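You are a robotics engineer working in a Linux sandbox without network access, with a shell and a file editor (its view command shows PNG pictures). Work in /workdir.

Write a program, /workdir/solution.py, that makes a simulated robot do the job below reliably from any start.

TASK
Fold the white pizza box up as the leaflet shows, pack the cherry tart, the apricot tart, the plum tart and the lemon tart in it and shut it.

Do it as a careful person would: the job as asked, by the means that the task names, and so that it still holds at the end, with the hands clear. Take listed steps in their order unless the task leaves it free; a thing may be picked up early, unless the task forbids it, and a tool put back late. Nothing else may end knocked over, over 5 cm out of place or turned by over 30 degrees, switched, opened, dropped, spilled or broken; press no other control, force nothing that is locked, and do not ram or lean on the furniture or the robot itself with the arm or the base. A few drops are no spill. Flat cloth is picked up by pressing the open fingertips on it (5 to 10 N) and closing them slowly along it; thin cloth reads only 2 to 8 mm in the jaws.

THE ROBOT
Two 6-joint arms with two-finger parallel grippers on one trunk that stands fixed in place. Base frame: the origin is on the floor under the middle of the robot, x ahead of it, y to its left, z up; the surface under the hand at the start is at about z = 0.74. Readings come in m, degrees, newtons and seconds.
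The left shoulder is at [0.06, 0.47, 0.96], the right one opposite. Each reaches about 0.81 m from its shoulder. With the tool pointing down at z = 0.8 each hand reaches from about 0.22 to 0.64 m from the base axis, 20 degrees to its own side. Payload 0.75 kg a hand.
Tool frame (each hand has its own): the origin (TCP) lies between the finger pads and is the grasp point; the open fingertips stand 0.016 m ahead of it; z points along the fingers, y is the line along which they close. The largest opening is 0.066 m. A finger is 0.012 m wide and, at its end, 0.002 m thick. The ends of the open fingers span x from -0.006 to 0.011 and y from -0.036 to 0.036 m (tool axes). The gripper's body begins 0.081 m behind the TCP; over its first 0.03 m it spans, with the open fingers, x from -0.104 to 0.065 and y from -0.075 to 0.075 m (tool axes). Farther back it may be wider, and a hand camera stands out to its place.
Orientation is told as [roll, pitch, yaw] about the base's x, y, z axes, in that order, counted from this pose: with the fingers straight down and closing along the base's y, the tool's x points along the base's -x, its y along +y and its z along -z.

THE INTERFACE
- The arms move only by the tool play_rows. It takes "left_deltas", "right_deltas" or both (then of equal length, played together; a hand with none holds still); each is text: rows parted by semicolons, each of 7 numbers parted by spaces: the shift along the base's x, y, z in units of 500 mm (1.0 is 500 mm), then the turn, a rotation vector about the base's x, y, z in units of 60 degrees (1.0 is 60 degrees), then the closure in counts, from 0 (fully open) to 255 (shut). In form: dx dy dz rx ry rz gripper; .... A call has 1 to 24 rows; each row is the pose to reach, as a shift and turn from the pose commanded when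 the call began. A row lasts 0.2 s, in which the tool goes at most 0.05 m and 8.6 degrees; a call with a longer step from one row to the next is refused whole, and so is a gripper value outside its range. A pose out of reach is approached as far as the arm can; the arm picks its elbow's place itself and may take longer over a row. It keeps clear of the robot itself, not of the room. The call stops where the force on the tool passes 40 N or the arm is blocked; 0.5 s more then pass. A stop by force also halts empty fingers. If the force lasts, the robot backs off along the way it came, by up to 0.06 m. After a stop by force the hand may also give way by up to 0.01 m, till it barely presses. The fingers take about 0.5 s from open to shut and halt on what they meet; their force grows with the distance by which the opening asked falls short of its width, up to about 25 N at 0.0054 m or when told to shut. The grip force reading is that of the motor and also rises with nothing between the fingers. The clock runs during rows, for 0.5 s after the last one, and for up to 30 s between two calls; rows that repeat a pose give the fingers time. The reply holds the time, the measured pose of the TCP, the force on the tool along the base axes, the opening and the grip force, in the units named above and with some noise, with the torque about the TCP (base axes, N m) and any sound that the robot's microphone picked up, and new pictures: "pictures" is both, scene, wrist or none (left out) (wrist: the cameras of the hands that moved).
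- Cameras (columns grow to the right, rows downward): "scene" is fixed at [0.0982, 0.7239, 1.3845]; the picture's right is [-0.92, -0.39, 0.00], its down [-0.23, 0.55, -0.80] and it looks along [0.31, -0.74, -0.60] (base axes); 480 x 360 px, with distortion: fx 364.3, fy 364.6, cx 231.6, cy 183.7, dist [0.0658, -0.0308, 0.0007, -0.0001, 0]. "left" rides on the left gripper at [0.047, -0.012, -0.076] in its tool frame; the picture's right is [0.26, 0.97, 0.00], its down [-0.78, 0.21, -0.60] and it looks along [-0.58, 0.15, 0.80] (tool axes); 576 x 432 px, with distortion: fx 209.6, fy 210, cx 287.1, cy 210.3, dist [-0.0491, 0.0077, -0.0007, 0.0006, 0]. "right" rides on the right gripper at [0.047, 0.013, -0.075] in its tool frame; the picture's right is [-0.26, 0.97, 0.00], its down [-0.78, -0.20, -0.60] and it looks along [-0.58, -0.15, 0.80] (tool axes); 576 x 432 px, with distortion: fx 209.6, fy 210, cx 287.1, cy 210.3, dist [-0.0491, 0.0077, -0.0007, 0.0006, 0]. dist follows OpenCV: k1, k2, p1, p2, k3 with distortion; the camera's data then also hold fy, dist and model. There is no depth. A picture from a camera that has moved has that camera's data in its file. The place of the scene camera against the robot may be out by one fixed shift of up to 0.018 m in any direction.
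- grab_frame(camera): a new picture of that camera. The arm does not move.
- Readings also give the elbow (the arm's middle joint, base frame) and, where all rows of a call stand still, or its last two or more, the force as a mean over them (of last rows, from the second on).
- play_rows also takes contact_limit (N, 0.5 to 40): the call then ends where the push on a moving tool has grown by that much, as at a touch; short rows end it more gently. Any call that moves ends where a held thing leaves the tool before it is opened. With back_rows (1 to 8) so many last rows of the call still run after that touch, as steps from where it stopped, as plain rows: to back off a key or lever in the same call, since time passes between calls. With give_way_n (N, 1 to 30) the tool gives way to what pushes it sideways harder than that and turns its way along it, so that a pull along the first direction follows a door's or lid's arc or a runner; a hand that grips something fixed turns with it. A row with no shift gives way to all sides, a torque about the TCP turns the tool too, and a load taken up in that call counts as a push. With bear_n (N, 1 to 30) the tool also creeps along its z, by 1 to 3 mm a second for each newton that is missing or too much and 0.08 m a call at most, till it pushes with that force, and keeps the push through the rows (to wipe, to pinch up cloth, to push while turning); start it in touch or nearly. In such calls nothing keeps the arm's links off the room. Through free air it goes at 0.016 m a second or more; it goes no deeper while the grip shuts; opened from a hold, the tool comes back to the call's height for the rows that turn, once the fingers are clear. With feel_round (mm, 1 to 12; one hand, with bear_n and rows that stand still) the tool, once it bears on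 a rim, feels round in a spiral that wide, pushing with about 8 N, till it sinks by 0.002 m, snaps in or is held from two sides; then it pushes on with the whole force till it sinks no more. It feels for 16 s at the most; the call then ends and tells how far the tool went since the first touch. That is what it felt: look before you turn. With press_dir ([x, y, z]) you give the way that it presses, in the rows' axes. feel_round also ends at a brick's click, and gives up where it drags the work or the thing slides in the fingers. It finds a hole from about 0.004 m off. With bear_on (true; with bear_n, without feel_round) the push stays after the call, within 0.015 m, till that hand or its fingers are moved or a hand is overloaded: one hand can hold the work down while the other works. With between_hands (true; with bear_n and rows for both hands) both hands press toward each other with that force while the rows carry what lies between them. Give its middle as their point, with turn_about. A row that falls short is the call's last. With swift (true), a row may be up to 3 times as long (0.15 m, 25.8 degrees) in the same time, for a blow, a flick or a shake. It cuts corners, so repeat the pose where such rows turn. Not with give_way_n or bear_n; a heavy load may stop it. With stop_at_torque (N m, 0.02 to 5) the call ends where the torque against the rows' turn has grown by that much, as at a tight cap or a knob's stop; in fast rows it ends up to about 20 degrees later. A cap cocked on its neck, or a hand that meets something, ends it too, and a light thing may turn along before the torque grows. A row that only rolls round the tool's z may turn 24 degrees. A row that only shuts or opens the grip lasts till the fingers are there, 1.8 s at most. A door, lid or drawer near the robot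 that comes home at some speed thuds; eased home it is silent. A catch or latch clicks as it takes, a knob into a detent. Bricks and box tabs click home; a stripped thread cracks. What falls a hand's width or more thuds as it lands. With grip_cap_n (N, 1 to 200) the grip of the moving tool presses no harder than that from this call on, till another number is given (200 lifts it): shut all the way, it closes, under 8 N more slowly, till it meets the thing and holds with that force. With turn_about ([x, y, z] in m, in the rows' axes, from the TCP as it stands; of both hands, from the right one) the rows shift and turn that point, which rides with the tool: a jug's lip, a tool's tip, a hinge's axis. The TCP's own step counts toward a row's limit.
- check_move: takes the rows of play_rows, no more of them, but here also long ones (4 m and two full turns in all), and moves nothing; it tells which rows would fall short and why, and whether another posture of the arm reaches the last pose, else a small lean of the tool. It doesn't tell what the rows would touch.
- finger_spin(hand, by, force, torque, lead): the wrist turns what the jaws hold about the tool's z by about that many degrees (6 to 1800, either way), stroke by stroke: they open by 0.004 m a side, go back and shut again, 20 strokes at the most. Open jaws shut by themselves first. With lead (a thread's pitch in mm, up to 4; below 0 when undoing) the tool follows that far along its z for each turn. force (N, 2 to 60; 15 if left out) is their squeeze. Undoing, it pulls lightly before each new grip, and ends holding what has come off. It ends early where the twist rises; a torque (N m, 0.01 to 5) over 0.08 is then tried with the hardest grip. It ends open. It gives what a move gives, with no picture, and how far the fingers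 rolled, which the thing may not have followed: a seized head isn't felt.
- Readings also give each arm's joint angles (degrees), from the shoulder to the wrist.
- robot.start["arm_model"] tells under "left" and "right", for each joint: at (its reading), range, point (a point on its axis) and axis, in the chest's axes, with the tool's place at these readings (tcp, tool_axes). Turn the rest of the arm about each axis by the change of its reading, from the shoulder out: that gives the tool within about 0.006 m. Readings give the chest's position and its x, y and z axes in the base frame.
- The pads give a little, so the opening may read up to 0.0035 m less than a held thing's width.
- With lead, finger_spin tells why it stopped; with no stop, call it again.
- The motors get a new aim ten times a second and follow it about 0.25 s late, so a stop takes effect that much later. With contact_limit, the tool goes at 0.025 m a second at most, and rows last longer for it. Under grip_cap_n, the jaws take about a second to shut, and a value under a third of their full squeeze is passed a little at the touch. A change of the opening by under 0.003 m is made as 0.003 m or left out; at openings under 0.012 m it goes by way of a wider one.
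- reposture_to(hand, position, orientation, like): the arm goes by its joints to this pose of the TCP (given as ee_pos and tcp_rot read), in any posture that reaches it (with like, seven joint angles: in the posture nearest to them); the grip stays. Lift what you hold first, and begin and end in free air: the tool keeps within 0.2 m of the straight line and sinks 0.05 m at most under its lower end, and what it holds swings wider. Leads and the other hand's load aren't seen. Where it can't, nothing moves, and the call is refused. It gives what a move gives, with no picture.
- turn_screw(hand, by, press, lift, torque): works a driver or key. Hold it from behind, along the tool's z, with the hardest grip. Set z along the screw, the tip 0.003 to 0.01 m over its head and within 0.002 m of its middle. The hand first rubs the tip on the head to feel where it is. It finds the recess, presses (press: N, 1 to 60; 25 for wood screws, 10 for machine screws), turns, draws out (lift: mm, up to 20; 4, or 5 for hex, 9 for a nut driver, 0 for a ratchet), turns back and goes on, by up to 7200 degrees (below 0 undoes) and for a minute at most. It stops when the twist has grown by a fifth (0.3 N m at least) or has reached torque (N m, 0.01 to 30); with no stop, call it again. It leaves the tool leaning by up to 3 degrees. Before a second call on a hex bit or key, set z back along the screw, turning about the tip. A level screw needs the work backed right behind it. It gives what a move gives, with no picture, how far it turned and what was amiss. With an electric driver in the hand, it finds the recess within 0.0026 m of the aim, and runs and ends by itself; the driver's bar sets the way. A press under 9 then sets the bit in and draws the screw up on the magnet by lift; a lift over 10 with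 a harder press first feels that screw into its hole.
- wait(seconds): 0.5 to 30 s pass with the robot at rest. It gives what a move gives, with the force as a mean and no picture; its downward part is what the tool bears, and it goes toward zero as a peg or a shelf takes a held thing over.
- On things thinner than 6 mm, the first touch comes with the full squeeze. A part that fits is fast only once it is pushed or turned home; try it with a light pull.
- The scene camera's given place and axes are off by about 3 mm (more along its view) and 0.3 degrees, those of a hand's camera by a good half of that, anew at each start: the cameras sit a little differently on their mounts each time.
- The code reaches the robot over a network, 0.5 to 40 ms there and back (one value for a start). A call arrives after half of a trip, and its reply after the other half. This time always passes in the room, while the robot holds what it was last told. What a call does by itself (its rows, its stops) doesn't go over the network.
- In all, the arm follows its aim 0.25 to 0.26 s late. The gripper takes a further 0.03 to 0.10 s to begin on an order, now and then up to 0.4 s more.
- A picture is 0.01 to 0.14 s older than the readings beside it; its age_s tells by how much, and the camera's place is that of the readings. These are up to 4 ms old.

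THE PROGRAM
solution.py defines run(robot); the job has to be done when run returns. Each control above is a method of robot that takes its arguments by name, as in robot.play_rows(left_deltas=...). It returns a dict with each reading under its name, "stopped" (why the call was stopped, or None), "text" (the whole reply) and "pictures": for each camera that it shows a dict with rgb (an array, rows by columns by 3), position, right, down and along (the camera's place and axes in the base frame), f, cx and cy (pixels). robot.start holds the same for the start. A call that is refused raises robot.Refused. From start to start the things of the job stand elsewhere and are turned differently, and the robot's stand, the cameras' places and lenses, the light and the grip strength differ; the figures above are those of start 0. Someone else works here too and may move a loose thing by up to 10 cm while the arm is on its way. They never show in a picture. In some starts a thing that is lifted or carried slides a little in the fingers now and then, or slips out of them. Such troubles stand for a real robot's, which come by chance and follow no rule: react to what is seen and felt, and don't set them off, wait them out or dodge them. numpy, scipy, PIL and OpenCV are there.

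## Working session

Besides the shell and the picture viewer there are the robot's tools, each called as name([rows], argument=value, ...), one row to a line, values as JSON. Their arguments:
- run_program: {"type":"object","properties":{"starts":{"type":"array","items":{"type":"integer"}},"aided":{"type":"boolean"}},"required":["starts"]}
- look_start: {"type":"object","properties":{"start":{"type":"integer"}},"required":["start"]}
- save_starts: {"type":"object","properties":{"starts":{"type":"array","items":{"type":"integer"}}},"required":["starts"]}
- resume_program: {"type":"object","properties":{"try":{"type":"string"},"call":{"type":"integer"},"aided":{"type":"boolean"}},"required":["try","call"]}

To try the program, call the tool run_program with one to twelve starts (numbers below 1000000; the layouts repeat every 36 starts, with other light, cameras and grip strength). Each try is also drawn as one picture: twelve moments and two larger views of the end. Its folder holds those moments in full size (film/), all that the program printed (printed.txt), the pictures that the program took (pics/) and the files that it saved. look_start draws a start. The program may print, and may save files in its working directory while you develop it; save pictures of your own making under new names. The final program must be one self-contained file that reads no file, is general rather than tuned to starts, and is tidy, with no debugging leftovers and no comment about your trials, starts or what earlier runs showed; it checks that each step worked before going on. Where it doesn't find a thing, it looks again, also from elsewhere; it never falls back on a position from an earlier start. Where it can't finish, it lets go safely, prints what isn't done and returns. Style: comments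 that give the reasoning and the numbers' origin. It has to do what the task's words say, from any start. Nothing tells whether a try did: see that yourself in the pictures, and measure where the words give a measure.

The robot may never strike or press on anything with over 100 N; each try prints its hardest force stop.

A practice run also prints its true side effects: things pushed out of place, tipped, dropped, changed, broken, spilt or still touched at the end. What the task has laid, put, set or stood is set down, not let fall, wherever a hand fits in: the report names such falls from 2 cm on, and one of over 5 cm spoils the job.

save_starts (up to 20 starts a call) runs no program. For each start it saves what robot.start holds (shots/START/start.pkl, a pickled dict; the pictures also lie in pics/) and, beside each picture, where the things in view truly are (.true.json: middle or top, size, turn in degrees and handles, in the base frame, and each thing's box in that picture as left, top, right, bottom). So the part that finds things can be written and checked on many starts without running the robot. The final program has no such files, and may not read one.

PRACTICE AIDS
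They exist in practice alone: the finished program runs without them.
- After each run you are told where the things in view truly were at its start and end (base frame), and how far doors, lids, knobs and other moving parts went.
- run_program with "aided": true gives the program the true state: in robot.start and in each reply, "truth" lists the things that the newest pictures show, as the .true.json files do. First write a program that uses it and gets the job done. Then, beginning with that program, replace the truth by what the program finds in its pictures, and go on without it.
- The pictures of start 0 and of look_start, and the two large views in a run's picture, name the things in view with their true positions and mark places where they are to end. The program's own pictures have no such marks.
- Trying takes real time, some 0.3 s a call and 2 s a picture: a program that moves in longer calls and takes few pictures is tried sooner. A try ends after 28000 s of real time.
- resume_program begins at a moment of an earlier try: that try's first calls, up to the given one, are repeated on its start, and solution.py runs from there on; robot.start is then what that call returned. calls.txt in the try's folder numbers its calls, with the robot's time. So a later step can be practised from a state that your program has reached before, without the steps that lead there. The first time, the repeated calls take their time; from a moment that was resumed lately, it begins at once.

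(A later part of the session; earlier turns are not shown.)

```bash
cd /workdir && sed -n 1,383p src/p6_job.py
```

```text
# ---------------------------------------------------------------------------------------------
# The job.

# Where the box lies (x, y, yaw, with the lid to the left) until its sides stand, until its front
# wall is locked, and from then on: there the arms reach all round the part in hand with their
# elbows well bent, and keep clear of the robot's own shelf. Last in each line: how far at least
# the box's middle has to be from the table's edge.
STATIONS = np.array([(0.412, -0.115, -6 * DEG, 0.125), (0.403, -0.04, -6 * DEG, 0.105), (0.408, -0.035, 0, 0.112)])
# What the blank and the hands low down take up there, as (half width, least y, most y) in mm
WORK_SPACE = ((150, -205, 372), (45, -380, 392))
# Places of the tarts in the box, far one first; the fingers go into the gaps between them
LID_END_PLACES, FRONT_END_PLACES = ((35, 36), (-33, 36)), ((33, -30), (-33, -30))
TABLE_FRICTION = 0.45   # of the card on the table, measured
GRASP_HEIGHT = 9        # mm: low on the cup, clear of the table
TART_GRIP = 3           # N: a tart weighs about 0.4 N and would keep a dent from 7 N on


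class Job(Rig):
    def __init__(self, robot):
        super().__init__(robot)
        self.sides_raised = False
        self.setbacks = 0               # failed tries at the step in hand
        self.packed = {}                # name -> its place in the box

    @property
    def lid_hand(self):
        return self.hands["left" if self.world.sense > 0 else "right"]

    @property
    def front_hand(self):
        return self.hands["right" if self.world.sense > 0 else "left"]

    # ---- finding things

    def look_down(self, hand, point, z, lean=None):
        pose = hand.reaching(point, z, hand.best_lean((point, z)) if lean is None else lean, FULL_WIDTH)
        hand.fly(pose)
        hand.arrive(pose)

    def find_blank(self):
        """Find the flat blank anywhere in reach, and learn from it how the arms truly stand."""
        world = self.world
        views = [world.view(name, picture) for name, picture in self.robot.start["pictures"].items()]
        for lookout in ((0.42, 0.2), (0.34, 0.3), (0.5, 0.28), None):
            world.x[PLACE][:2], world.x[YAW] = (0.42, 0), 0
            x, y, yaw = world.search(views, range(-88, 90, 4), 0.35, 0.02)
            # the blank's two ends look much alike from afar; its middle lies 83 mm from the floor's
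            if self.locate(views, [(x, y, yaw), (x - 0.165 * np.sin(yaw), y + 0.165 * np.cos(yaw), yaw + np.pi)], 20):
                break
            if lookout is None:
                raise Failed("the blank is not in sight")
            for hand in self.hands.values():
                self.look_down(hand, np.multiply(lookout, (1, hand.side)), 220)
            views = self.views("scene", *HANDS)

    def calibrate(self):
        """Look at the blank from high and from low, there with the fingertips before the card."""
        spots, scenes = self.drag_spots(), self.views("scene")
        for hand, spot in spots.items():
            self.look_down(hand, self.world.at(*spot), 190)
        scenes += self.observe("scene", *HANDS)[:1]
        for z in (70, 45):
            self.move({hand: [hand.reaching(self.world.at(*spot), z, hand.best_lean((self.world.at(*spot), z)), FULL_WIDTH)]
                       for hand, spot in spots.items()})
            for view in self.observe(*[hand.name for hand in spots]):
                view.arm.learn()
                if self.world.sight_fingertips(view):
                    del spots[self.hands[view.arm.name]]
            if not spots:
                break
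        for view in scenes:
            self.world.aim(view)
        self.edge = max(map(table_edge, scenes))

    def find_box_again(self):
        """Look for the box, folded as it is, up to 0.15 m from where it was."""
        world = self.world
        for away in (210, 130):
            z = max(200, world.top() + 70)
            self.look_down(self.front_hand, world.at(-20, -away), z)
            self.lid_hand.rise(z)
            self.look_down(self.lid_hand, world.at(-20, away + 130), z)
            views = self.views("scene", *HANDS)
            if self.locate(views, [(*world.x[PLACE][:2], world.x[YAW]), world.search(views, range(-32, 33, 4), 0.15, 0.005)], 8):
                return
        raise Failed("the box is not in sight")

    def find_tart(self, name):
        """Where a tart is; if that isn't known, each hand searches its own side of the table."""
        z = max(240, self.world.top() + 50)
        # (x, y, lean): together these views cover the table from the robot's shelf to the end of its reach
        lookouts = [(hand, np.array([x, y * hand.side]), lean) for hand in self.hands.values() for x, y, lean in (
            (0.43, 0.42, 4), (0.36, 0.42, -15), (0.43, 0.26, 4), (0.36, 0.3, -20), (0.56, 0.42, 4), (0.56, 0.26, 4), (0.3, 0.26, 4))]
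        # the red and the purple tart are tried on the left first only to save time
        lookouts.sort(key=lambda lookout: (lookout[0].side > 0) != (name in ("cherry", "plum")))
        for hand, point, lean in [(self.front_hand, self.world.at(0, -50), 4)] * self.world.locked + lookouts:
            if name in self.tarts:
                break
            hand.rise(z)
            self.look_down(hand, point, z, lean)
            self.note_tarts(self.views(hand.name, "scene"))
        if name not in self.tarts:
            raise Failed(f"the {name} tart is not in sight")
        return self.tarts[name][0]

    # ---- handling tarts

    def hand_for(self, point):
        return self.hands["left" if point[1] > self.world.at(0, 40)[1] else "right"]

    def grasp_pose(self, hand, point, lean):
        """Beside the robot's own shelf (x under 0.19) the jaws close along it and lean away from it."""
        pose = hand.reaching(point, GRASP_HEIGHT, lean, FULL_WIDTH)
        if point[0] < 0.28:
            pose = pose._replace(axes=frame([sin(lean), 0, -cos(lean)], np.array([0, 1.0, 0])))
        return pose.shifted(pose.axes[:, 2] * [1, 1, 0] * 8 * MM)

    def pick(self, hand, name, lean):
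        """Look at a tart closely, follow it if it has been moved a little, and grip it gently."""
        point = self.find_tart(name)
        hand.rise(self.world.top() + 50)
        hand.fly(self.grasp_pose(hand, point, lean).backed(130))
        for back in (100, 50, 50):
            hand.arrive(self.grasp_pose(hand, point, lean).backed(back), stride=20)
            views = self.views(hand.name)
            self.tarts.pop(name, None)
            self.note_tarts(views)
            point, shift = self.find_tart(name), np.linalg.norm(self.find_tart(name) - point)
            if shift > 35 * MM or hand.height > 130:
                raise Failed(f"the {name} tart has been moved")
            if back == 50 and shift < 6 * MM:
                break
        pose = self.grasp_pose(hand, point, lean)
        hand.move(pose.backed(30), pose, stride=10)
        hand.move(*[pose.opened(0)] * 6, cap=TART_GRIP)
        hand.tart = name
        del self.tarts[name]
        hand.move(pose.opened(0).raised(30), stride=15)
        self.check_held(hand, name)

    def check_held(self, hand, name):
        if not 38 < hand.width < 60:
            raise Failed(f"the {name} tart is not in the fingers")

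    def put(self, hand, name, pose, opening):
        """Lower a tart until it just bears on what is under it, and let go."""
        hand.arrive(pose.opened(0).raised(25), stride=15)
        self.check_held(hand, name)
        hand.move(pose.opened(0).pressing(2), stride=6)
        hand.tart = None
        hand.move(*[pose.opened(opening)] * 3, pose.opened(opening).raised(60), stride=10)

    def stations(self):
        """Where the box should lie, now and later: (x, y, yaw)."""
        world = self.world
        x, y, yaw, clear = STATIONS[2 if world.locked else int(self.sides_raised):].T
        return np.column_stack([np.maximum(x, self.edge + clear), y * world.sense,
                                yaw * world.sense + np.round(world.x[YAW] / np.pi) * np.pi])

    def off_station(self):
        return self.stations()[0] - np.r_[self.world.x[PLACE][:2], self.world.x[YAW]]

    def way_to_go(self):
        """How far the box's ends are from where they should be (mm)."""
        change = self.off_station()
        return (np.linalg.norm(change[:2]) + 0.2 * abs(change[2])) / MM

    def room(self, points):
        """Gap (mm) between tarts at these points and the space that the box and the hands need,
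        at the box's stations and on its way there."""
        on_the_way = [(self.stations()[0] - t * self.off_station(), WORK_SPACE[:1]) for t in np.linspace(1, 0, 7)]
        gaps = []
        for (*middle, yaw), spaces in on_the_way + [(station, WORK_SPACE) for station in self.stations()[-2:]]:
            x, y = ((np.atleast_2d(points) - middle) @ turn(UP * yaw)[:2, :2] / MM).T
            gaps += [np.hypot(np.maximum(np.abs(x) - half, 0), np.maximum(np.maximum(least - y, y - most), 0))
                     for half, least, most in spaces]
        return np.min(gaps, 0) - TART_RADIUS / MM

    def handy(self, hand, point):
        """Whether a tart there can be taken with the small lean that packing needs."""
        return point[0] > 0.28 and hand.ease(hand.reaching(point, GRASP_HEIGHT, 15)) > -3

    def note_packed(self, name, point):
        """Count a tart as packed if it stands within the walls, whether set down or slipped there."""
        place = self.world.local(np.r_[point, TABLE])[:2]
        if self.world.locked and np.abs(place).max() < 66:
            self.packed[name] = place

    def free_place(self, hand):
        """The first free place in the box, shifted as far as the tarts in it make needful."""
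        def gaps(points):
            return np.linalg.norm(points[:, None] - [*self.packed.values(), (1000, 0)], axis=2).min(1)

        places = np.array(LID_END_PLACES + FRONT_END_PLACES if hand is self.lid_hand else FRONT_END_PLACES + LID_END_PLACES)
        place = places[np.minimum(gaps(places), 55).argmax()]
        grid = np.mgrid[-50:51, -46:53].reshape(2, -1).T
        return grid[np.argmin(np.linalg.norm(grid - place, axis=1) + 10 * np.maximum(63 - gaps(grid), 0))]

    def clear_space(self):
        """Set aside every tart that is in the way or awkward to reach."""
        for name in [name for name in FILLINGS if name not in self.packed]:
            self.note_packed(name, self.find_tart(name))
        for name in [name for name in FILLINGS if name not in self.packed]:
            point = self.find_tart(name)
            hand = self.hand_for(point)
            if self.room(point)[0] > 2 and self.handy(hand, point):
                continue
            # well within the table and short of the leaflet, which stands behind the blank
            spots = np.mgrid[0.35:0.6:0.01, 0.3:0.52:0.01].reshape(2, -1).T * [1, hand.side]
            others = np.array([middle for other, (middle, _) in self.tarts.items() if other != name] + [(0, 0)])
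            tight = np.minimum(self.room(spots) - 20, np.linalg.norm(spots[:, None] - others, axis=2).min(1) / MM - 88)
            cost = np.linalg.norm(spots - point, axis=1) / MM - 20 * np.minimum(tight, 0)
            spot = next(spot for spot in spots[np.argsort(cost)] if self.handy(hand, spot))
            lean = -12 if point[0] < 0.28 else hand.best_lean((point, GRASP_HEIGHT), (spot, GRASP_HEIGHT))
            self.pick(hand, name, lean)
            pose = self.grasp_pose(hand, spot, lean)
            hand.move(pose.opened(0).raised(30), stride=20)
            self.put(hand, name, pose, FULL_WIDTH)
            self.tarts[name] = spot, 5 * MM

    # ---- placing the box

    def drag_spots(self):
        """A flat spot for each hand's fingertips, clear of the robot's shelf and the table's edge."""
        world = self.world

        def spot(y, walls, ys):
            # 35 mm short of a wall that stands, or else short of the blank's outline
            xs = np.arange(0, 51 if max(map(world.angle, walls)) > 5 else 76, 5)
            return min(((x, other) for x in xs for other in ys), key=lambda spot: np.hypot(spot[0], spot[1] - y) * MM
                       + 10 * max(max(0.33, self.edge + 0.04) - world.at(*spot)[0], 0))

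        flat = max(map(world.angle, ("front", "front ear+"))) < 3
        return {self.lid_hand: spot(215, ["wing+"], range(165, 266, 10)),
                self.front_hand: spot(-115, ["side+"], (-125, -115, -75, -45)) if flat else spot(-30, ["side+"], (-45, -30))}

    def drag(self, press):
        """Slide the box to its station under two fingertips, whose friction beats the table's."""
        world, change, starts = self.world, self.off_station(), {}
        for hand, spot in self.drag_spots().items():
            end = self.stations()[0][:2] + turn(UP * change[2])[:2, :2] @ (world.at(*spot) - world.at(0, 0))[:2]
            starts[hand] = spot, hand.best_lean((world.at(*spot), 3), (end, 3), wrist=24)
            hand.fly(hand.reaching(world.at(*spot), 110, starts[hand][1]))
        self.move({hand: [hand.reaching(world.at(*spot), 60, lean)] for hand, (spot, lean) in starts.items()})
        self.observe(*HANDS)
        poses = {hand: hand.reaching(world.at(*spot), CARD / MM, lean) for hand, (spot, lean) in starts.items()}
        self.move({hand: [pose.raised(12)] for hand, pose in poses.items()}, 20)
        self.move({hand: [pose.pressing(press)] for hand, pose in poses.items()}, 5)
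        # Slowly, since card slips less so. The fingertips turn with the box, as they would
        # otherwise hold it from turning.
        middle, change, paths = world.at(0, 0), self.off_station(), {}
        ts = np.linspace(0, 1, 4 + int(self.way_to_go() / 2.5))
        for hand in poses:
            pose = hand.here()
            tips = [middle + t * np.r_[change[:2], 0] + turn(UP * change[2] * t) @ (pose.tip - middle) for t in ts]
            paths[hand] = [Pose(b, pose.axes @ turn(-UP * change[2] * t), 0, press * (TABLE_FRICTION * unit(b - a) - UP))
                           for a, b, t in zip(tips, tips[1:], ts[1:])]
        self.move(paths, 10)
        self.move({hand: [hand.here(), hand.here().raised(100)] for hand in poses}, 20)
        world.place(*self.stations()[0], 12, 3)
        self.observe("scene", *HANDS)

    def centre(self, slack=5):
        """Bring the box within slack (mm) of its station, or twice that if it is slow to follow.
        A firm press trips the force stop now and then, so it is kept for smooth fingertips."""
        press = max(9 - self.setbacks, 6)
        for allowed in np.linspace(slack, 2 * slack, 8):
            if (np.abs(self.off_station()) < (allowed * MM, (allowed + 6) * MM, (allowed / 4 + 2) * DEG)).all():
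                return
            self.clear_space()
            way = self.way_to_go()
            self.drag(press)
            if self.way_to_go() > way / 2:
                press = min(press + 4, 16)
        raise Failed("the box does not slide to its station")

    # ---- folding

    def raise_side(self, s):
        """A side is taken near its front end, which the arm reaches more easily."""
        Crease(self.front_hand, named("side", s), -78 if s > 0 else -70).set_to(74)
        self.sides_raised = s < 0

    def fold_ears(self, end, farthest=135, rest=60):
        holder, hand = (self.lid_hand, self.front_hand)[::1 if end == "front" else -1]
        e = -1 if end == "front" else 1
        hand.fly(hand.pose(0, e * 150, 120, -28 * e))
        holder.hold(0, *((30, -30, 20) if end == "front" else (-22, 25, 14)))
        hand.arrive(hand.pose(-30, e * 120, 90, -28 * e))
        self.observe(*HANDS)
        for s in SIDES:
            swing_ear(hand, end, s, 45, farthest, rest)
        hand.rise(100)

    def fold_front(self):
        world, hem = self.world, Hem(self.front_hand)
        self.lid_hand.hold(0, 30, -30, 20)
        if world.angle("top") < 40:
            if world.angle("front") + world.angle("top") + world.angle("inner") < 11:
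                Crease(hem.hand, "inner").set_to(10)
            hem.hand.fly(hem.outer(-110, 110, 0, 30))
            hem.crease_top()
            self.observe(*HANDS)
            if world.doubt("top") > VAGUE or world.angle("top") < 40:
                raise Failed("the top of the front wall is not creased")
        if world.angle("front") < 80:
            hem.hand.fly(hem.outer(-100, 115, -10, 30))
            hem.roll_over()
        else:
            hem.hand.fly(hem.outer(3, 110, 0))
            hem.hand.move(hem.outer(3, 60, 0, 0, 30), hem.outer(3, 9, 0, 0, 30), *[hem.outer(3, 9, 0)] * 4, stride=10, cap=FULL_GRIP)
        hem.lock()
        hem.press_home()
        if self.clicks < 1:
            raise Failed("the tabs have not clicked into their slots")
        world.lock()
        self.lid_hand.unhold()

    def crease_wing(self, s):
        """A wing slides in past the side only if it stands at 87 degrees or more."""
        Crease(self.lid_hand, named("wing", s), 260).set_to(86.5)

    def crease_flap(self):
        """Only half creased, the flap springs against the inner wall, and that keeps the lid shut."""
        Crease(self.lid_hand, "flap").set_to(42)

    def behind_lid(self, angle):
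        """The shut fingers on the outside of the lid, which turns with the back wall at this angle.
        Under 12 degrees the gripper's body would come down to the height of a tart."""
        angle = max(angle, 12)
        return self.lid_hand.pose(0, 96.6 + 205 * cos(angle) + 3 * sin(angle), 1.4 + 205 * sin(angle),
                                  -np.interp(angle, (60, 90), (55, 35)))

    def on_lid(self, gape, r, hand=None, lean=-35):
        """The shut fingers r out on the lid, which gapes by this angle from the upright back wall."""
        return (hand or self.lid_hand).pose(0, 97.5 - r * cos(gape) + 3 * sin(gape), 49.4 + r * sin(gape) + 2.6 * cos(gape), lean)

    def lid_slope(self):
        return min(self.world.angle("back") + 0.8 * self.world.angle("lid"), 90)

    def get_behind_lid(self):
        hand, pose = self.lid_hand, self.behind_lid(self.lid_slope() - 10)
        hand.rise(self.world.top() + 50)
        hand.fly(pose.backed(110).raised(max(self.world.top() - 70, 60)))
        hand.arrive(pose.backed(110), pose.shifted(self.world.towards(0, 45 * MM)))
        hand.move(pose, stride=15, cap=FULL_GRIP)

    def raise_lid(self):
        """Lift the lid by a wing until a finger fits behind it, then push the back wall upright."""
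        world, hand = self.world, self.lid_hand
        self.front_hand.hold(0, -22, 25, 14)

        def on_wing(angle, opening=0):
            return hand.pose(-87.6, 96.6 + 172 * cos(angle) - 20 * sin(angle), 1.4 + 172 * sin(angle) + 20 * cos(angle),
                             0.3 * angle - 10, opening, crosswise=True)

        if world.angle("back") < 13:
            hand.fly(on_wing(0, 24).raised(90))
            hand.arrive(on_wing(self.lid_slope(), 24).raised(40))
            self.observe(hand.name)
            start = max(self.lid_slope(), 0)
            hand.move(on_wing(start, 24), *[on_wing(start)] * 4, stride=20, cap=12)
            if not 1.2 < hand.width < 5:
                raise Failed("the wing is not between the fingers")
            world.expect("back", 18, 13)
            world.expect("lid", 4, 3)
            hand.move(*map(on_wing, np.linspace(start, 70, 15)[1:]), stride=20)
            hand.move(*map(on_wing, range(65, 19, -5)), *[on_wing(20, 24)] * 2, on_wing(20, 24).backed(80), stride=20)
            self.observe(*HANDS)
            if world.doubt("back") > VAGUE or world.angle("back") < 13:
                raise Failed("the lid does not stay lifted")
        self.get_behind_lid()
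        world.expect("back", 35, 13)
        hand.move(*map(self.behind_lid, np.linspace(self.lid_slope() - 15, 90, 15)), *[self.on_lid(gape, 150) for gape in (85, 80, 75, 70)], stride=20)
        hand.move(*map(self.behind_lid, (90, 75, 60, 45, 30)), self.behind_lid(27).backed(90), stride=20)
        self.front_hand.unhold()
        self.observe("scene", self.front_hand.name)
        if world.doubt("back") > VAGUE or world.angle("back") < 25:
            raise Failed("the back wall does not stay up")
        hand.park()
```

```bash
cd /workdir && cat src/p4_move.py
```

```text
# ---------------------------------------------------------------------------------------------
# Moving. Paths are laid out for the true fingertips, turned into joint angles, and sent with
# the lead that the soft joints need.

class Failed(Exception):
    """A move ended early, or a step did not have the effect that it should."""


class Refusal(Failed):
    """The robot would not begin a move."""


class Pose(NamedTuple):
    tip: np.ndarray                     # middle of the fingertips
    axes: np.ndarray
    opening: float = 0.0                # mm
    push: np.ndarray = np.zeros(3)      # force of the fingertips on the work

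    def shifted(self, shift):
        return self._replace(tip=self.tip + shift)

    def raised(self, mm):
        return self._replace(tip=self.tip + UP * mm * MM, push=np.zeros(3))

    def backed(self, mm):
        return self._replace(tip=self.tip - self.axes[:, 2] * mm * MM, push=np.zeros(3))

    def opened(self, mm):
        return self._replace(opening=mm)

    def pressing(self, newtons):
        return self._replace(push=-UP * newtons)


USUAL = np.array([45, 35, 90, 0, 50, 30]) * DEG     # elbow up, wrist unflipped, for either arm
FULL_GRIP = 200                                     # lifts the cap on the grip
FITTING = 0.6       # share of the outline in place: a right fit gives about 0.9, a wrong one under 0.5


def frame(z, y):
    """Tool axes with z as given and y as near to the given one as can be."""
    z = unit(z)
    y = unit(y - z * np.dot(y, z))
    return np.column_stack([np.cross(y, z), y, z])


def between(a, b, t):
    return a[0] + (b[0] - a[0]) * t, turn(turn_of(b[1] @ a[1].T) * t) @ a[1]


def steps_apart(a, b, stride, swing):
    return max(np.linalg.norm(b[0] - a[0]) / stride, np.linalg.norm(turn_of(b[1] @ a[1].T)) / swing)


class Hand:
    """The moves of one hand. Lengths are in millimetres, angles in degrees."""

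    def __init__(self, rig, name):
        self.rig, self.name, self.world, self.arm = rig, name, rig.world, rig.world.arms[name]
        self.side = 1 if name == "left" else -1
        self.level = 0.0                # how much too high the fingertips read, found by touch
        self.bias = np.zeros(3)         # see guide
        self.pin = 0                    # N with which it pins the box to the table
        self.tart = None                # name of the tart that it holds

    @property
    def width(self):
        return self.arm.width / MM

    @property
    def height(self):
        return (self.arm.tip_pose()[0][2] - TABLE) / MM - self.level

    def here(self):
        return Pose(*self.arm.tip_pose(), self.arm.opening)

    def pose(self, x, y, z, lean=0.0, opening=0.0, crosswise=False):
        """A pose in the box's frame; with a lean the fingers point toward the lid's end.

        The jaws close along y, or crosswise along x with the camera on the hand's own side.
        """
        world = self.world
        across = world.towards(self.side, 0) if crosswise else world.towards(0, world.sense)
        return Pose(world.at(x, y, z + self.level), frame(world.towards(0, sin(lean), -cos(lean)), across), opening)

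    def reaching(self, point, z, lean, opening=0.0):
        """A pose over a point of the table with the fingers leaning straight away from the shoulder."""
        away = unit(np.r_[point[:2] - self.arm.chain.point[0][:2], 0])
        return Pose(np.r_[point[:2], TABLE + (z + self.level) * MM],
                    frame(away * sin(lean) - UP * cos(lean), np.cross(UP, away)), opening)

    def posture(self, pose):
        """Joint angles for a pose, as near to the usual ones as can be; None if out of reach."""
        solutions = [self.arm.joints_for(pose.tip, pose.axes, USUAL + [0, 0, 0, 0, 0, roll * DEG]) for roll in (0, -90, 90)]
        return min((q for q, miss in solutions if miss < MM), key=lambda q: np.abs(q - USUAL).sum(), default=None)

    def ease(self, pose, wrist=8):
        """Degrees to spare from a stretched elbow, where the joints' friction alone reads as
        40 N, and from a straight wrist, where the arm can't follow a row."""
        q = self.posture(pose)
        return -90 if q is None else min(q[2] / DEG - 55, q[4] / DEG - wrist, 6)

    def best_lean(self, *spots, wrist=8):
        """The lean nearest to 15 degrees that is easy at all these (point, height)."""
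        return max((15, 20, 10, 26, 4, 32, 38, 45), key=lambda lean: min(self.ease(self.reaching(*spot, lean), wrist) for spot in spots))

    def track(self, path, stride):
        """(joint angles, opening, push) for each row along straight lines through the poses."""
        arm = self.arm
        q, last, rows = arm.goal, Pose(*arm.tip_pose(arm.goal), push=arm.push), []
        for pose in path:
            change = pose.push - last.push
            parts = int(max(steps_apart(last, pose, stride * MM, min(6, 0.7 * stride) * DEG), np.linalg.norm(change) / 6)) + 1
            for k in range(1, parts + 1):
                q, miss = arm.joints_for(*between(last, pose, k / parts), q)
                if miss > MM:
                    raise Failed(f"a pose is out of the {self.name} hand's reach")
                rows.append((q, pose.opening, last.push + change * k / parts))
            last = pose
        return rows

    def move(self, *path, stride=30, cap=None):
        """Go through the poses, stride at most in a row; cap limits the grip from now on."""
        self.rig.move({self: path}, stride, cap)

    def arrive(self, *path, stride=30):
        """Move through free air, and take what the joints fell short by into their lead."""
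        self.move(*path, stride=stride)
        self.arm.learn()
        self.bias = np.zeros(3)

    def guide(self, *path, stride=8, gain=(0.6, 0.5)):
        """Move against the card's spring. What the hand misses its aim by, level and upright,
        goes into its next move with these gains."""
        self.move(*[pose.shifted(self.bias) for pose in path], stride=stride)
        self.bias = self.bias + (path[-1].tip - self.here().tip) * np.repeat(gain, (2, 1))

    def rise(self, z):
        """Straight up, or drawing in toward the shoulder where the arm would stretch."""
        if self.height < z - 15:
            above = self.here().raised(z - self.height)
            inward = unit(np.r_[self.arm.chain.point[0][:2] - above.tip[:2], 0])
            for way in range(0, 101, 20):
                pose = above.shifted(inward * way * MM)
                q, miss = self.arm.joints_for(pose.tip, pose.axes, self.arm.q)
                if miss < MM and q[2] > min(self.arm.q[2], 45 * DEG):
                    break
            self.move(pose)

    def fly(self, pose):
        """Go by the joints to a pose high up; afterwards the commanded pose is known exactly.
        The robot finds no way while the hands are close, so then they draw apart first."""
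        self.rise(min(110, (pose.tip[2] - TABLE) / MM))
        for _ in range(2):
            try:
                return self.reposture(pose)
            except Refusal:
                for hand in self.rig.hands.values():
                    if not hand.pin:
                        hand.rise(self.world.top() + 40)
                        hand.move(hand.here().raised(15).shifted(np.array([0, hand.side * 0.05, 0])))
        self.reposture(pose)

    def reposture(self, pose):
        self.world.forget_play(self.arm)
        arm, q = self.arm, self.posture(pose)
        if q is None:
            raise Failed(f"a pose is out of the {self.name} hand's reach")
        way = np.clip((q - arm.q) / (0.3 * DEG), -1, 1)
        p, R = arm.chain.forward(q + arm.lead(q, way))[:2]
        reply = self.rig.call("reposture_to", hand=self.name, position=p.tolist(), like=np.degrees(np.insert(q, 2, 0)).tolist(),
                              orientation=Rotation.from_matrix(R @ DOWNWARD).as_euler("xyz", degrees=True).tolist())
        arm.goal, arm.way, arm.sent, arm.push = q, way, (p, R), np.zeros(3)
        self.rig.check(reply, [self])

    def park(self):
        """Wait out at the side, high over the tarts and looking down on them."""
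        self.rise(self.world.top() + 50)
        self.fly(self.reaching(np.array([0.43, self.side * 0.43]), 260, 0))

    def withdraw(self):
        """Let go of whatever is held or pressed, and draw back along the fingers. They open
        fully, the lower one staying at its height: a wall canted between them would hang on."""
        here, opening = self.here(), FULL_WIDTH if self.width > 1 else 0
        path = [here.opened(width).raised(abs(here.axes[2, 1]) * max(width - self.width, 0) / 2)
                for width in np.linspace(self.width, opening, 5)[1:]]
        pose, self.pin, self.tart = path[-1], 0, None
        self.move(*path, pose, pose.raised(3), stride=10, cap=FULL_GRIP)
        if self.height < 90:
            self.move(pose.raised(3).backed(45), stride=15)
            self.rise(110)

    def hold(self, x, y, lean, newtons):
        """Pin the box's floor to the table with the shut fingertips."""
        if self.pin:
            return
        self.fly(self.pose(x, y, 120, lean))
        self.arrive(self.pose(x, y, 70, lean), self.pose(x, y, 13, lean))
        self.move(self.pose(x, y, CARD / MM, lean).pressing(6), stride=5)
        self.move(self.here().pressing(newtons), stride=5)
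        self.pin = newtons

    def unhold(self):
        if self.pin:
            self.pin = 0
            self.move(self.here(), self.here().raised(100), stride=20)


class Rig:
    """Both hands, the cameras, and what they have shown."""

    def __init__(self, robot):
        self.robot = robot
        self.world = World(robot.start)
        self.hands = {name: Hand(self, name) for name in HANDS}
        self.tarts = {}                 # name -> (middle, its spread)
        self.clicks = 0
        self.edge = 0.0                 # x at which the table begins

    def call(self, control, **arguments):
        try:
            reply = getattr(self.robot, control)(**arguments)
        except self.robot.Refused as refusal:
            raise Refusal(f"the robot refused a move: {refusal}") from None
        for arm in self.world.arms.values():
            arm.read(reply)
        self.clicks += str(reply.get("heard")).count("click")
        return reply

    def check(self, reply, moved):
        """Raise Failed if the call was cut short; False if only the card has slid from the fingers.

        A stop slackens both arms, so a hand that pins the box has to press anew.
        """
        if not reply["stopped"] and "out of reach" not in reply["text"]:
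            return True
        harmless = "left the tool" in str(reply["stopped"]) and not any(hand.tart for hand in moved)
        for hand in self.hands.values():
            if hand in moved or reply["stopped"]:
                (hand.arm.slacken if harmless and hand in moved else hand.arm.halt)(np.array(reply[hand.name + "_wrist_force"]))
        for hand in self.hands.values():
            if hand.pin and hand not in moved:
                hand.move(hand.here().pressing(hand.pin), stride=5)
        if not harmless:
            raise Failed(reply["stopped"] or "a row fell short")
        return False

    def move(self, paths, stride=30, cap=None):
        """Play the paths (hand -> poses) together; the shorter one waits at its end.

        Each joint is led by its friction while it turns. The lead is taken back in two last
        rows, so that a hand at rest presses with just what its lag is worth.
        """
        tracks = {hand: hand.track(path, stride) for hand, path in paths.items()}
        for hand in tracks:
            hand.arm.way = np.zeros(6)
        rows = [{hand: hand.arm.command(*track[min(i, len(track) - 1)], gliding=i <= len(track)) for hand, track in tracks.items()}
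                for i in range(max(map(len, tracks.values())) + 2)]
        while rows:
            rows = self.play(rows, cap)

    def play(self, aims, cap):
        """Make one call toward these aims (hand -> place, axes, opening); return those left over."""
        last, rows = {hand: hand.arm.sent for hand in aims[0]}, []
        for aim in aims:
            parts = int(max(steps_apart(last[hand], aim[hand], 0.048, 8.3 * DEG) for hand in aim)) + 1
            rows += [{hand: (*between(last[hand], aim[hand], k / parts), aim[hand][2]) for hand in aim} for k in range(1, parts + 1)]
            last = aim
        arguments, count = {} if cap is None else {"grip_cap_n": cap}, min(len(rows), 24)
        for hand in last:
            p0, R0 = hand.arm.sent
            arguments[hand.name + "_deltas"] = "; ".join(
                " ".join(f"{v:.6f}" for v in np.r_[(p - p0) / 0.5, turn_of(R @ R0.T) / (60 * DEG)])
                + f" {np.clip(255 * (1 - opening / FULL_WIDTH), 0, 255):.0f}" for p, R, opening in (row[hand] for row in rows[:count]))
        reply = self.call("play_rows", **arguments)
        for hand in last:
            hand.arm.sent = rows[count - 1][hand][:2]
        if self.check(reply, last):
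            return rows[count:]
        stop = re.search(r"row (\d+)", reply["stopped"])
        return rows[min(int(stop[1]) if stop else count, len(rows) - 1):]

    def views(self, *cameras):
        return [self.world.view(name, self.robot.grab_frame(camera=name)["pictures"][name]) for name in cameras]

    def note_tarts(self, views):
        """A sighting replaces what is known if it is sharper, or if the tart has plainly moved.
        From afar two fillings may look alike; of two names for one place the sharper one counts."""
        if any(hand.tart for hand in self.hands.values()):
            return                      # it would be taken for one on the table beyond it
        for view in views:
            for name, (middle, spread) in find_tarts(view).items():
                rivals = [other for other, (place, _) in self.tarts.items() if other != name and np.linalg.norm(place - middle) < 35 * MM]
                known, doubt = self.tarts.get(name, (middle, np.inf))
                if (spread < doubt or np.linalg.norm(middle - known) > 2 * (spread + doubt)) and all(
                        spread < self.tarts[other][1] for other in rivals):
                    self.tarts[name] = middle, spread
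                    for other in rivals:
                        del self.tarts[other]

    def fit_best(self, views, doubts, enough=1.0):
        """Fit what is believed to the views, anew after each of these ways of doubting it, until
        a fit is good enough. Keep the best one if it is a right one, and tell whether it is."""
        world, fits = self.world, []
        x, P = world.x.copy(), world.P.copy()
        for doubt in doubts:
            world.x[:], world.P = x, P.copy()
            doubt()
            fits.append((world.fit(views), world.x.copy(), world.P))
            if fits[-1][0] > enough:
                break
        share, *best = max(fits, key=lambda fit: fit[0])
        world.x[:], world.P = best if share > FITTING else (x, P)
        for view in views:
            world.aim(view)
        if share > FITTING:
            self.note_tarts(views)
        return share > FITTING

    def observe(self, *cameras, earlier=(), slid=4):
        """Take pictures and correct what is believed, by them and by views taken just before;
        slid is how far the box is expected to have slid since it was last seen (mm)."""
        views = [*earlier, *self.views(*cameras)]
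        doubts = [(slid, 0, 0), (3 * slid, 0, 0)] + [(2 * slid, x * slid, y * slid) for x, y in ((0, 3), (0, -3), (3, 0), (-3, 0))]
        if not self.fit_best(views, [partial(self.world.loosen, *doubt) for doubt in doubts], 0.84):
            raise Failed("the box is not where it was")
        return views

    def locate(self, views, guesses, shift):
        """Whether the box is found within about shift (mm) of one of the guesses (x, y, yaw)."""
        return self.fit_best(views, [partial(self.world.place, *guess, shift, 3) for guess in guesses])
```

```bash
cd /workdir && cat src/p5_fold.py
```

```text
# ---------------------------------------------------------------------------------------------
# Working on one crease. A crease keeps about 0.63 of the farthest bend that it has had, less
# 10 degrees (measured), so a wall stands upright only after a bend to about 160 degrees.

def springback(farthest):
    return 0.63 * farthest - 10


class Crease:
    """A hand at work across a crease, with one finger inside it and one outside.

    Places are (inward of the crease, over the table); a positive tilt leans the hand over the box.
    """

    def __init__(self, hand, name, along=0.0):
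        self.hand, self.world, self.name = hand, hand.world, name
        _, point, axis, outline = PANELS[name]
        self.out = np.cross(UP, axis)
        self.place = point / MM + np.abs(axis) * along
        self.length = np.median(np.sort((outline - point[:2]) @ self.out[:2])[-2:]) / MM
        self.dip = 2.1                  # how far the outer fingertip reaches down a flat wall's edge
        self.press = 19                 # N on the inner fingertip; the joints' friction reads as up to 20 more
        self.shove = 4 if name == "inner" else 8    # N, see bite; less where the arm would read it as too much

    def outer(self, inward, z, tilt, width=0.0, ask=None, push=(0, 0)):
        """The pose with the outer fingertip at this place; push is (inward, down)."""
        world, out = self.world, self.world.towards(*self.out)
        across = out * cos(tilt) + UP * sin(tilt)
        usual = self.hand.pose(0, 0, 0, crosswise=abs(self.out[0]) > 0.5).axes[:, 1]
        tip = world.at(*self.place[:2], z + self.hand.level) - (out * inward + across * width / 2) * MM
        return Pose(tip, frame(out * sin(tilt) - UP * cos(tilt), across * np.sign(usual @ out)),
                    width if ask is None else ask, -out * push[0] - UP * push[1])

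    def inner(self, inset, rise, tilt, width, ask=None, press=0.0, shove=0.0):
        """The pose with the inner fingertip inset from the crease and rise over the card."""
        return self.outer(inset - width * cos(tilt), CARD / MM + rise + width * sin(tilt), tilt, width, ask, (shove, press))

    def on_wall(self, angle, r, tilt, ask, press=0.0):
        """The pose with the middle of the fingertips r up a wall that stands at this angle."""
        return self.outer(-r * cos(angle), CARD / MM / 2 + r * sin(angle), tilt, 0, ask, (0, press))

    def inner_tip(self):
        """Inset of the inner fingertip and its rise over the card, as read."""
        tip, axes = self.hand.here()[:2]
        across = axes[:, 1] * np.sign(axes[:, 1] @ self.world.towards(*self.out))
        local = self.world.local(tip - across * self.hand.width * MM / 2)
        return (self.place - local) @ self.out, local[2] - self.hand.level - CARD / MM

    def hover(self, angle):
        """Over the crease, with the open fingers either side of the wall's plan."""
        return self.inner(4, max(25, self.length * sin(angle) + 10), 0, min(self.length + 12, FULL_WIDTH))

    def overlook(self):
        return self.outer(85, 80, 0, 0, FULL_WIDTH)

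    def measure(self):
        """The wall's angle. From one place two angles can look alike, so it is seen from two."""
        hand = self.hand
        if hand.height < 90:
            hand.move(self.hover(90), stride=15)
        hand.arrive(self.overlook())
        earlier = hand.rig.views(hand.name)
        hand.arrive(self.hover(90))
        hand.rig.observe(hand.name, earlier=earlier)
        if self.world.doubt(self.name) > 6:
            raise Failed(f"the {self.name} can't be made out")
        return self.world.angle(self.name)

    def seat(self, angle, tilt, inset):
        """Set the inner fingertip by the crease and bring the outer finger up to the wall's edge."""
        hand, span = self.hand, self.length * cos(angle) + 3 * sin(angle) + inset
        wide, aim = self.length + 12, inset + 2
        hand.arrive(self.inner(aim, 12, tilt, span, wide), stride=15)
        hand.move(self.inner(aim, 0, tilt, span, wide, 6), stride=4, cap=FULL_GRIP)
        hand.level = np.clip(hand.level + self.inner_tip()[1], -6, 6)
        # pressed so lightly, the box slides until the edge and the crease just fit between the fingers
        hand.move(self.inner(aim, 0, tilt, span, span + 5, 6), *[self.inner(aim, 0, tilt, span, span, 6)] * 2, stride=6)
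        return self.inner_tip()[0], span

    def bite(self, angle, farthest=52):
        """Pinch a low wall between its edge and its crease and tilt the hand, so that the outer
        finger takes the edge along by friction. Friction also has to keep the inner fingertip
        from sliding under that grip; an inward shove hands part of this over to the table.
        Press and shove ease off with the tilt, to stay under the force stop."""
        hand, start, press = self.hand, -self.dip / self.length / DEG, self.press
        inset, span = self.seat(angle, start, -2)
        self.world.expect(self.name, angle + 24, 14)
        hand.move(self.inner(inset, 0, start, span, span, press), stride=6)
        hand.move(*[self.inner(inset, 0, start, span, 0, press)] * 2, cap=11)
        inset, reached = self.inner_tip()[0], 0
        slid = 0.6 * span < hand.width < span - 4
        # A new crease resists most at about 20 degrees, with 0.24 N m. A wall that slopes
        # already needs less friction, and may rise between the jaws and let them close.
        caps, shove, least = ((13, 16, 16, 16), self.shove, span - 8) if angle < 12 else ((12, 12, 13, 13), 4, 8)
        for tilt, cap, ease in zip((9, 18, 28, farthest), caps, (0, 0, 1, 4)):
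            if hand.width > least:
                hand.move(self.inner(inset, 0, tilt, hand.width, 0, press - ease, shove - ease), stride=6, cap=cap)
                reached = tilt if hand.width > least else reached
        if reached < 25:
            self.shove = min(self.shove + 3, 11)
        # Too deep, the outer fingertip stands on the table and the inner one, unloaded, slides;
        # too shallow, the outer one misses the edge.
        if reached < 18 and angle < 4:
            self.dip = np.clip(self.dip + (-0.6 if slid else 0.4), 0.7, 3)
        if hand.width < (least if reached < 25 else min(least, span / 2)):
            return hand.withdraw()
        width, inset, wide = hand.width, self.inner_tip()[0], self.length + 10
        tilt = min(springback(angle + farthest), 35)
        hand.move(*[self.inner(inset, 0, farthest, width + 2, width + 4, 12)] * 2, self.inner(inset, 0, tilt + 5, width + 4, press=9),
                  self.inner(inset + 1, 2, tilt, width + 4), *[self.inner(inset + 3, 3, tilt, wide)] * 2, stride=8)
        hand.move(self.inner(inset + 3, 6, 0, wide), self.hover(40), stride=12)

    def stand_up(self, angle, tilt):
        """Shut the jaws on a wall that slopes enough to rise between them, then tilt it farther."""
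        hand = self.hand
        inset, span = self.seat(angle, 0, 2)
        self.world.expect(self.name, (angle + springback(86 + tilt)) / 2 + 5, 15)
        hand.move(self.inner(inset, 0, 0, span, span, self.press), stride=6, cap=20)
        hand.move(*[self.inner(inset - 2, 0, 0, width, width - 3, self.press - 3) for width in np.linspace(span, 3, 10)],
                  *[self.inner(inset - 2, 0, 0, 2, 0, self.press - 3)] * 2, stride=6)
        self.check_grip()
        inset, back = self.inner_tip()[0], springback(86 + tilt) - 77
        hand.move(self.inner(inset + 1, 0, tilt, 2, 0, 12), stride=10, cap=FULL_GRIP)
        hand.move(self.inner(inset, 0, back, 2, 0, 5), self.inner(inset + 4, 3, back, 14, 24),
                  self.on_wall(back + 83, self.length + 12, back, 24), stride=10)

    def overbend(self, angle):
        """Take the wall half way up, where the gripper's body clears the box at a tilt of 56."""
        hand, r = self.hand, self.length / 2 + 1
        tilt = min(angle - 77, 0)
        hand.move(self.on_wall(angle + 4, self.length + 12, tilt, 24), self.on_wall(angle + 4, r, tilt, 24), stride=10, cap=FULL_GRIP)
        self.world.expect(self.name, 75, 13)
        hand.move(*[self.on_wall(angle + 6, r, tilt, 0)] * 3)
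        self.check_grip()
        hand.move(*[self.on_wall(85 + t, r, t, 0, 8) for t in (0, 8, 16, 24, 32, 40, 48, 52, 56, 56)], stride=10)
        hand.move(*[self.on_wall(85 + t, r, t, 0, 8) for t in (45, 30, 15, 0)], self.on_wall(78, r, -7, 0), stride=12)
        hand.move(*[self.on_wall(78, r, -7, 24)] * 2, self.on_wall(82, self.length + 12, -7, 24), stride=15)

    def fold_over(self):
        """Pin the card with the inner fingertip, just beyond the wall's reach, and shut the outer
        finger on the wall until it lies almost flat. So nothing pushes the box along."""
        hand = self.hand

        def at(width, press):
            # at these tilts the wall's edge rolls on the outer finger without sliding, until the
            # fingertip takes over, 28 mm up the wall; at the least width the wall lies at 163 degrees
            tilt = np.interp(width, (17.6, 25.4, 35, 48, 63), (27.4, 38.4, 39.8, 34.4, 25))
            return self.inner(self.length + 2, 0, tilt, width, press=press)

        hand.arrive(at(FULL_WIDTH, 0).raised(45), at(FULL_WIDTH, 0).raised(25), stride=20)
        hand.move(at(FULL_WIDTH, 0).raised(10), stride=10, cap=FULL_GRIP)
        self.world.expect(self.name, 85, 13)
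        hand.move(at(FULL_WIDTH, 6), at(FULL_WIDTH, self.press - 3), stride=4)
        hand.move(*[at(width, self.press - 3) for width in (*np.linspace(63, 17.6, 16), 17.6, 17.6)], stride=6)
        hand.move(at(25, 9), at(33, 7), at(42, 5), at(52, 4), at(FULL_WIDTH, 2), at(FULL_WIDTH, 0).raised(4), stride=8)
        hand.move(at(FULL_WIDTH, 0).raised(35), stride=15)

    def check_grip(self):
        if not 1.2 < self.hand.width < 5:
            raise Failed(f"the {self.name} is not between the fingers")

    def set_to(self, rest):
        """Bend the wall in stages, each chosen by the angle seen, until it rests at this angle."""
        hand = self.hand
        hand.fly(self.overlook().raised(30))
        overbent, start = False, self.world.at(0, 0)
        for _ in range(12):
            angle = self.measure()
            if angle >= rest:
                return hand.rise(100)
            # a press near the table's edge would tip the box, and the robot's shelf is in the way there
            if (np.linalg.norm(self.world.at(0, 0) - start) > 22 * MM
                    or self.world.at(*self.place[:2])[0] < max(hand.rig.edge + 0.012, 0.3)):
                raise Failed("the box has slid from its station")
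            try:
                if angle < 30:
                    self.bite(max(angle, 0), 52 if rest > 20 else 41)
                elif angle < 58:
                    self.stand_up(angle, 48 if rest > 50 else 8)
                elif rest < 80 or angle < (68 if overbent else 74):
                    self.overbend(angle)
                    overbent = True
                else:
                    self.fold_over()
            except Failed as trouble:
                print(f"While bending the {self.name}: {trouble}.")
                if "force" in str(trouble):
                    self.press, self.shove = max(self.press - 1.5, 13), max(self.shove - 3, 0)
                hand.withdraw()
                hand.fly(self.overlook().raised(30))
        raise Failed(f"the {self.name} does not stay up")


def swing_ear(hand, end, s, start, farthest, rest):
    """Swing an ear in with the shut fingers, half way up it, until it rests at this angle."""
    world, name = hand.world, named(end + " ear", s)
    e, r, lean = (-1, 43, 25) if end == "front" else (1, 38, -32)

    def at(angle, r=r):
        hinge = 91.5 + 25 / np.tan(world.angle(named("side", s)) * DEG)
        return hand.pose(s * (hinge - r * sin(angle)), e * (93.2 + r * cos(angle)), 22.5, lean)

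    for _ in range(3):
        if world.doubt(name) < 6 and world.angle(name) >= rest:
            return
        first = min(start, world.angle(name) - 32)
        hand.move(at(first, r + 4).raised(55), at(first, r + 4))
        world.expect(name, 60, 25)
        hand.move(*[at(a) for a in np.linspace(first + 15, farthest, 11)], stride=12)
        hand.arrive(*[at(a) for a in np.linspace(farthest, 50, 6)], at(50).raised(55), at(75, 20).raised(60), stride=20)
        hand.rig.observe(hand.name)
        farthest += 3
    if world.doubt(name) > 6 or world.angle(name) < rest:
        raise Failed(f"the {name} does not stay in")


class Hem(Crease):
    """The front wall with its narrow top and its inner wall, which fold over the front ears.
    The other hand pins the floor meanwhile."""

    def __init__(self, hand):
        super().__init__(hand, "front")

    @staticmethod
    def along(angle):
        return np.array([-cos(angle), sin(angle)])

    def on_inner(self, wall, top, hem, d):
        """The place d along the inner wall; hem is the sum of the top's and the inner wall's angles."""
        return 48 * self.along(wall) + 6.8 * self.along(wall + top) + d * self.along(wall + hem)

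    def crease_top(self):
        """Slide the jaws over the lifted inner wall up to the narrow top, bend that by 110
        degrees, and with the same grip lift the front wall far enough for a finger to go under."""
        hand, world, at = self.hand, self.world, self.outer
        wall, top, inner = map(world.angle, ("front", "top", "inner"))
        edge, high = self.on_inner(wall, top, top + inner, 47.6)
        low, tilt = max(high - 12, 5), max(wall + top + inner, 35) - 90
        hand.move(at(edge - 20, low + 65, -20, 30), cap=FULL_GRIP)
        hand.arrive(at(edge - 16, low + 15, tilt, 30), stride=20)
        hand.rig.observe(hand.name, slid=0.5)
        hand.guide(at(edge - 14, low + 1, tilt, 30), gain=(0.8, 0.8))
        hand.guide(at(edge - 12, low, tilt, 30), at(edge + 7, max(low - 10, 5), tilt, 30))
        for name, angle, spread in (("front", 15, 12.5), ("top", 35, 25), ("inner", 12, 6)):
            world.expect(name, angle, spread)
        hand.guide(at(-57, 17, -52, 30, push=(2, -2)))
        # the fingertips have to end on the top, which lies 48 to 55 mm from the front wall's foot
        for opening in (16, 5, 5, 5):
            hand.guide(self.on_wall(26, 51, -50, opening, -2))
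            if opening == 5 and abs(np.linalg.norm((world.local(hand.here().tip) - self.place - UP * (hand.level + 1.4))[1:]) - 51) < 1:
                break
        hand.guide(*[self.on_wall(26, 51, -50, 0, -2)] * 3, gain=(0, 0))
        self.check_grip()
        hand.guide(at(-48, 14, -20, 2, 0, (-1, 3)), at(-48.5, 6, 10, 2, 0, (0, 5)), at(-48, 4, 35, 2, 0, (0, 7)), gain=(0, 0))
        self.check_grip()

        def lifted(angle, force, ask=0):
            return at(-48.5 * cos(angle), 2.5 + 48.5 * sin(angle), min(angle - 20, 15), 2, ask, (force * sin(angle), -force * cos(angle)))

        hand.guide(at(-48.5, 4, -10, 2, 0, (0, 3)), gain=(0, 0))
        hand.bias = hand.bias / 2
        hand.guide(*[lifted(angle, min(angle / 4, 4)) for angle in range(10, 51, 10)])
        free = lifted(25, 0, 24)
        hand.guide(lifted(35, 0), lifted(25, 0), free, free, gain=(0, 0))
        # from straight above the inner wall would be seen edge-on
        hand.arrive(at(-60, 100, 5, 2, 24), at(-100, 110, -20, FULL_WIDTH), stride=15)
        self.world.expect("front", 23, 6)

    def clasp(self, wall, hem, r, push, d=36):
        """The pose with the outer fingertip r up the front wall and the inner one d along the inner wall."""
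        top = np.interp(hem, (66, 100, 130, 160, 180), (59, 83, 92, 95, 75))   # its share, as measured
        inner = self.on_inner(wall, top, hem, d) - 1.4 * self.along(wall + hem + 90)
        outer = (inner[1] if r is None else r) * self.along(wall) - 1.4 * self.along(wall + 90)
        gap = inner - outer
        return self.outer(outer[0], outer[1] + 1.4, -np.arctan2(gap[1], gap[0]) / DEG, np.linalg.norm(gap), push=push)

    def roll_over(self):
        """Raise the front wall with the lower finger, fold the hem over with the upper one, and
        go down astride it until the inner wall stands on the floor."""
        hand, at, clasp = self.hand, self.outer, self.clasp

        def arc(angle):
            return at(-40 * cos(angle) - 1.4 * sin(angle), 1.4 + 40 * sin(angle) - 1.4 * cos(angle), -62, FULL_WIDTH,
                      push=(4.2 * sin(angle), -4.2 * cos(angle)))

        hand.move(at(-100, 110, -20, FULL_WIDTH), cap=FULL_GRIP)
        hand.arrive(at(-110, 44, -62, FULL_WIDTH), stride=20)
        hand.guide(at(-76, 25, -62, FULL_WIDTH), at(-58, 14, -62, FULL_WIDTH), at(-38, 10, -62, FULL_WIDTH), gain=(0, 0.5))
        for name, angle, spread in (("front", 55, 20), ("top", 62, 8), ("inner", 50, 28)):
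            self.world.expect(name, angle, spread)
        for angles in (range(24, 61, 6), (66, 72), (76, 80)):
            hand.guide(*map(arc, angles), gain=(0.8, 0.5))
        # The hem bears on the ears and so draws the sides upright, but it also pushes the ears
        # inward, where they would prop it. Eased once, it lets them spring back.
        for stretch in ([(80, 40, (4, 0))] * 3 + [(80, 66, (4, 0))], [(82, 75, (2, 3)), (82, 85, (2, 3))],
                        [(84, 92, (0, 5)), (84, 100, (0, 5)), (86, 108, (0, 6))],
                        [(86, 100, (2, 2)), (86, 90, (2, 2)), (86, 80, (4, 0)), (86, 70, (4, 0))],
                        [(86, 85, (2, 3)), (87, 92, (0, 5)), (87, 100, (0, 5)), (87, 108, (0, 5))]):
            hand.guide(*[clasp(wall, hem, 39, push) for wall, hem, push in stretch], gain=(0.6, 0))
        hand.guide(clasp(89, 119, None, (0, 6)), clasp(89, 125, None, (0, 6)), stride=5, gain=(0.5, 0))
        # The tabs meet the floor at 158 degrees; till then the fingers slide down easily.
        for hem, d in ((138, 37), (148, 42), (153, 46), (154, 47)):
            pose = clasp(89, hem, None, (0, 2), d)
            # opened for a moment, lest the robot take that slide for a lost grip and stop
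            hand.guide(*[pose.opened(hand.width + 5)] * 2 * (hem == 148), pose, stride=5, gain=(0.4, 0.6))
        # Scraping the tabs over the floor takes about all of the grip, even this low down. If they
        # stick, a roll of the hand lifts the inner wall a little, and the arm helps to push.
        for roll, outward in ((0, 0), (8, 3), (11, 6), (11, 6)):
            if hand.width > 12:
                hand.guide(*[at(-1.5, hand.height, tilt, 9, 0, (-outward, 0)) for tilt in (0, -roll, -roll, -roll, 0, 0)], gain=(0, 0))

    def lock(self):
        """With the hem pinched: ease the grip, so that the tabs can drop, and draw them down."""
        hand = self.hand
        if not 6.5 < hand.width < 12:
            raise Failed("the hem is not folded between the fingers")
        for name, angle in (("front", 89.5), ("top", 80), ("inner", 100)):
            self.world.expect(name, angle, 4)
        for s in SIDES:
            self.world.expect(named("side", s), 88.7, 1)
            self.world.expect(named("front ear", s), 89.5, 1)
        pose = hand.here()
        for cap in (13, 7, 5, 4):
            hand.move(*[pose] * 3, cap=cap)
        for down in (1.5, 3, 4):
            if hand.rig.clicks < 2:
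                hand.move(*[pose.raised(-down).pressing(3)] * 3, stride=4)
        pose = hand.here().opened(24)
        hand.move(pose, pose, pose.raised(60), stride=15, cap=FULL_GRIP)

    def press_home(self):
        """Press on the top, with the fingertips across it lest they wedge into a crease. More
        than about 20 N there would tip the box."""
        hand = self.hand
        pose = hand.pose(0, -93, 52.5, opening=30, crosswise=True)
        hand.fly(pose.raised(55))
        hand.arrive(pose.raised(12))
        hand.rig.observe(hand.name)
        pose = hand.pose(0, -93, 52.5, opening=30, crosswise=True)
        hand.move(pose.raised(3), pose.pressing(6), *[pose.pressing(14)] * 2, stride=4)
        hand.move(pose, pose.raised(50), stride=15)
        hand.move(pose.raised(65).shifted(self.world.towards(0, -0.09)))
```

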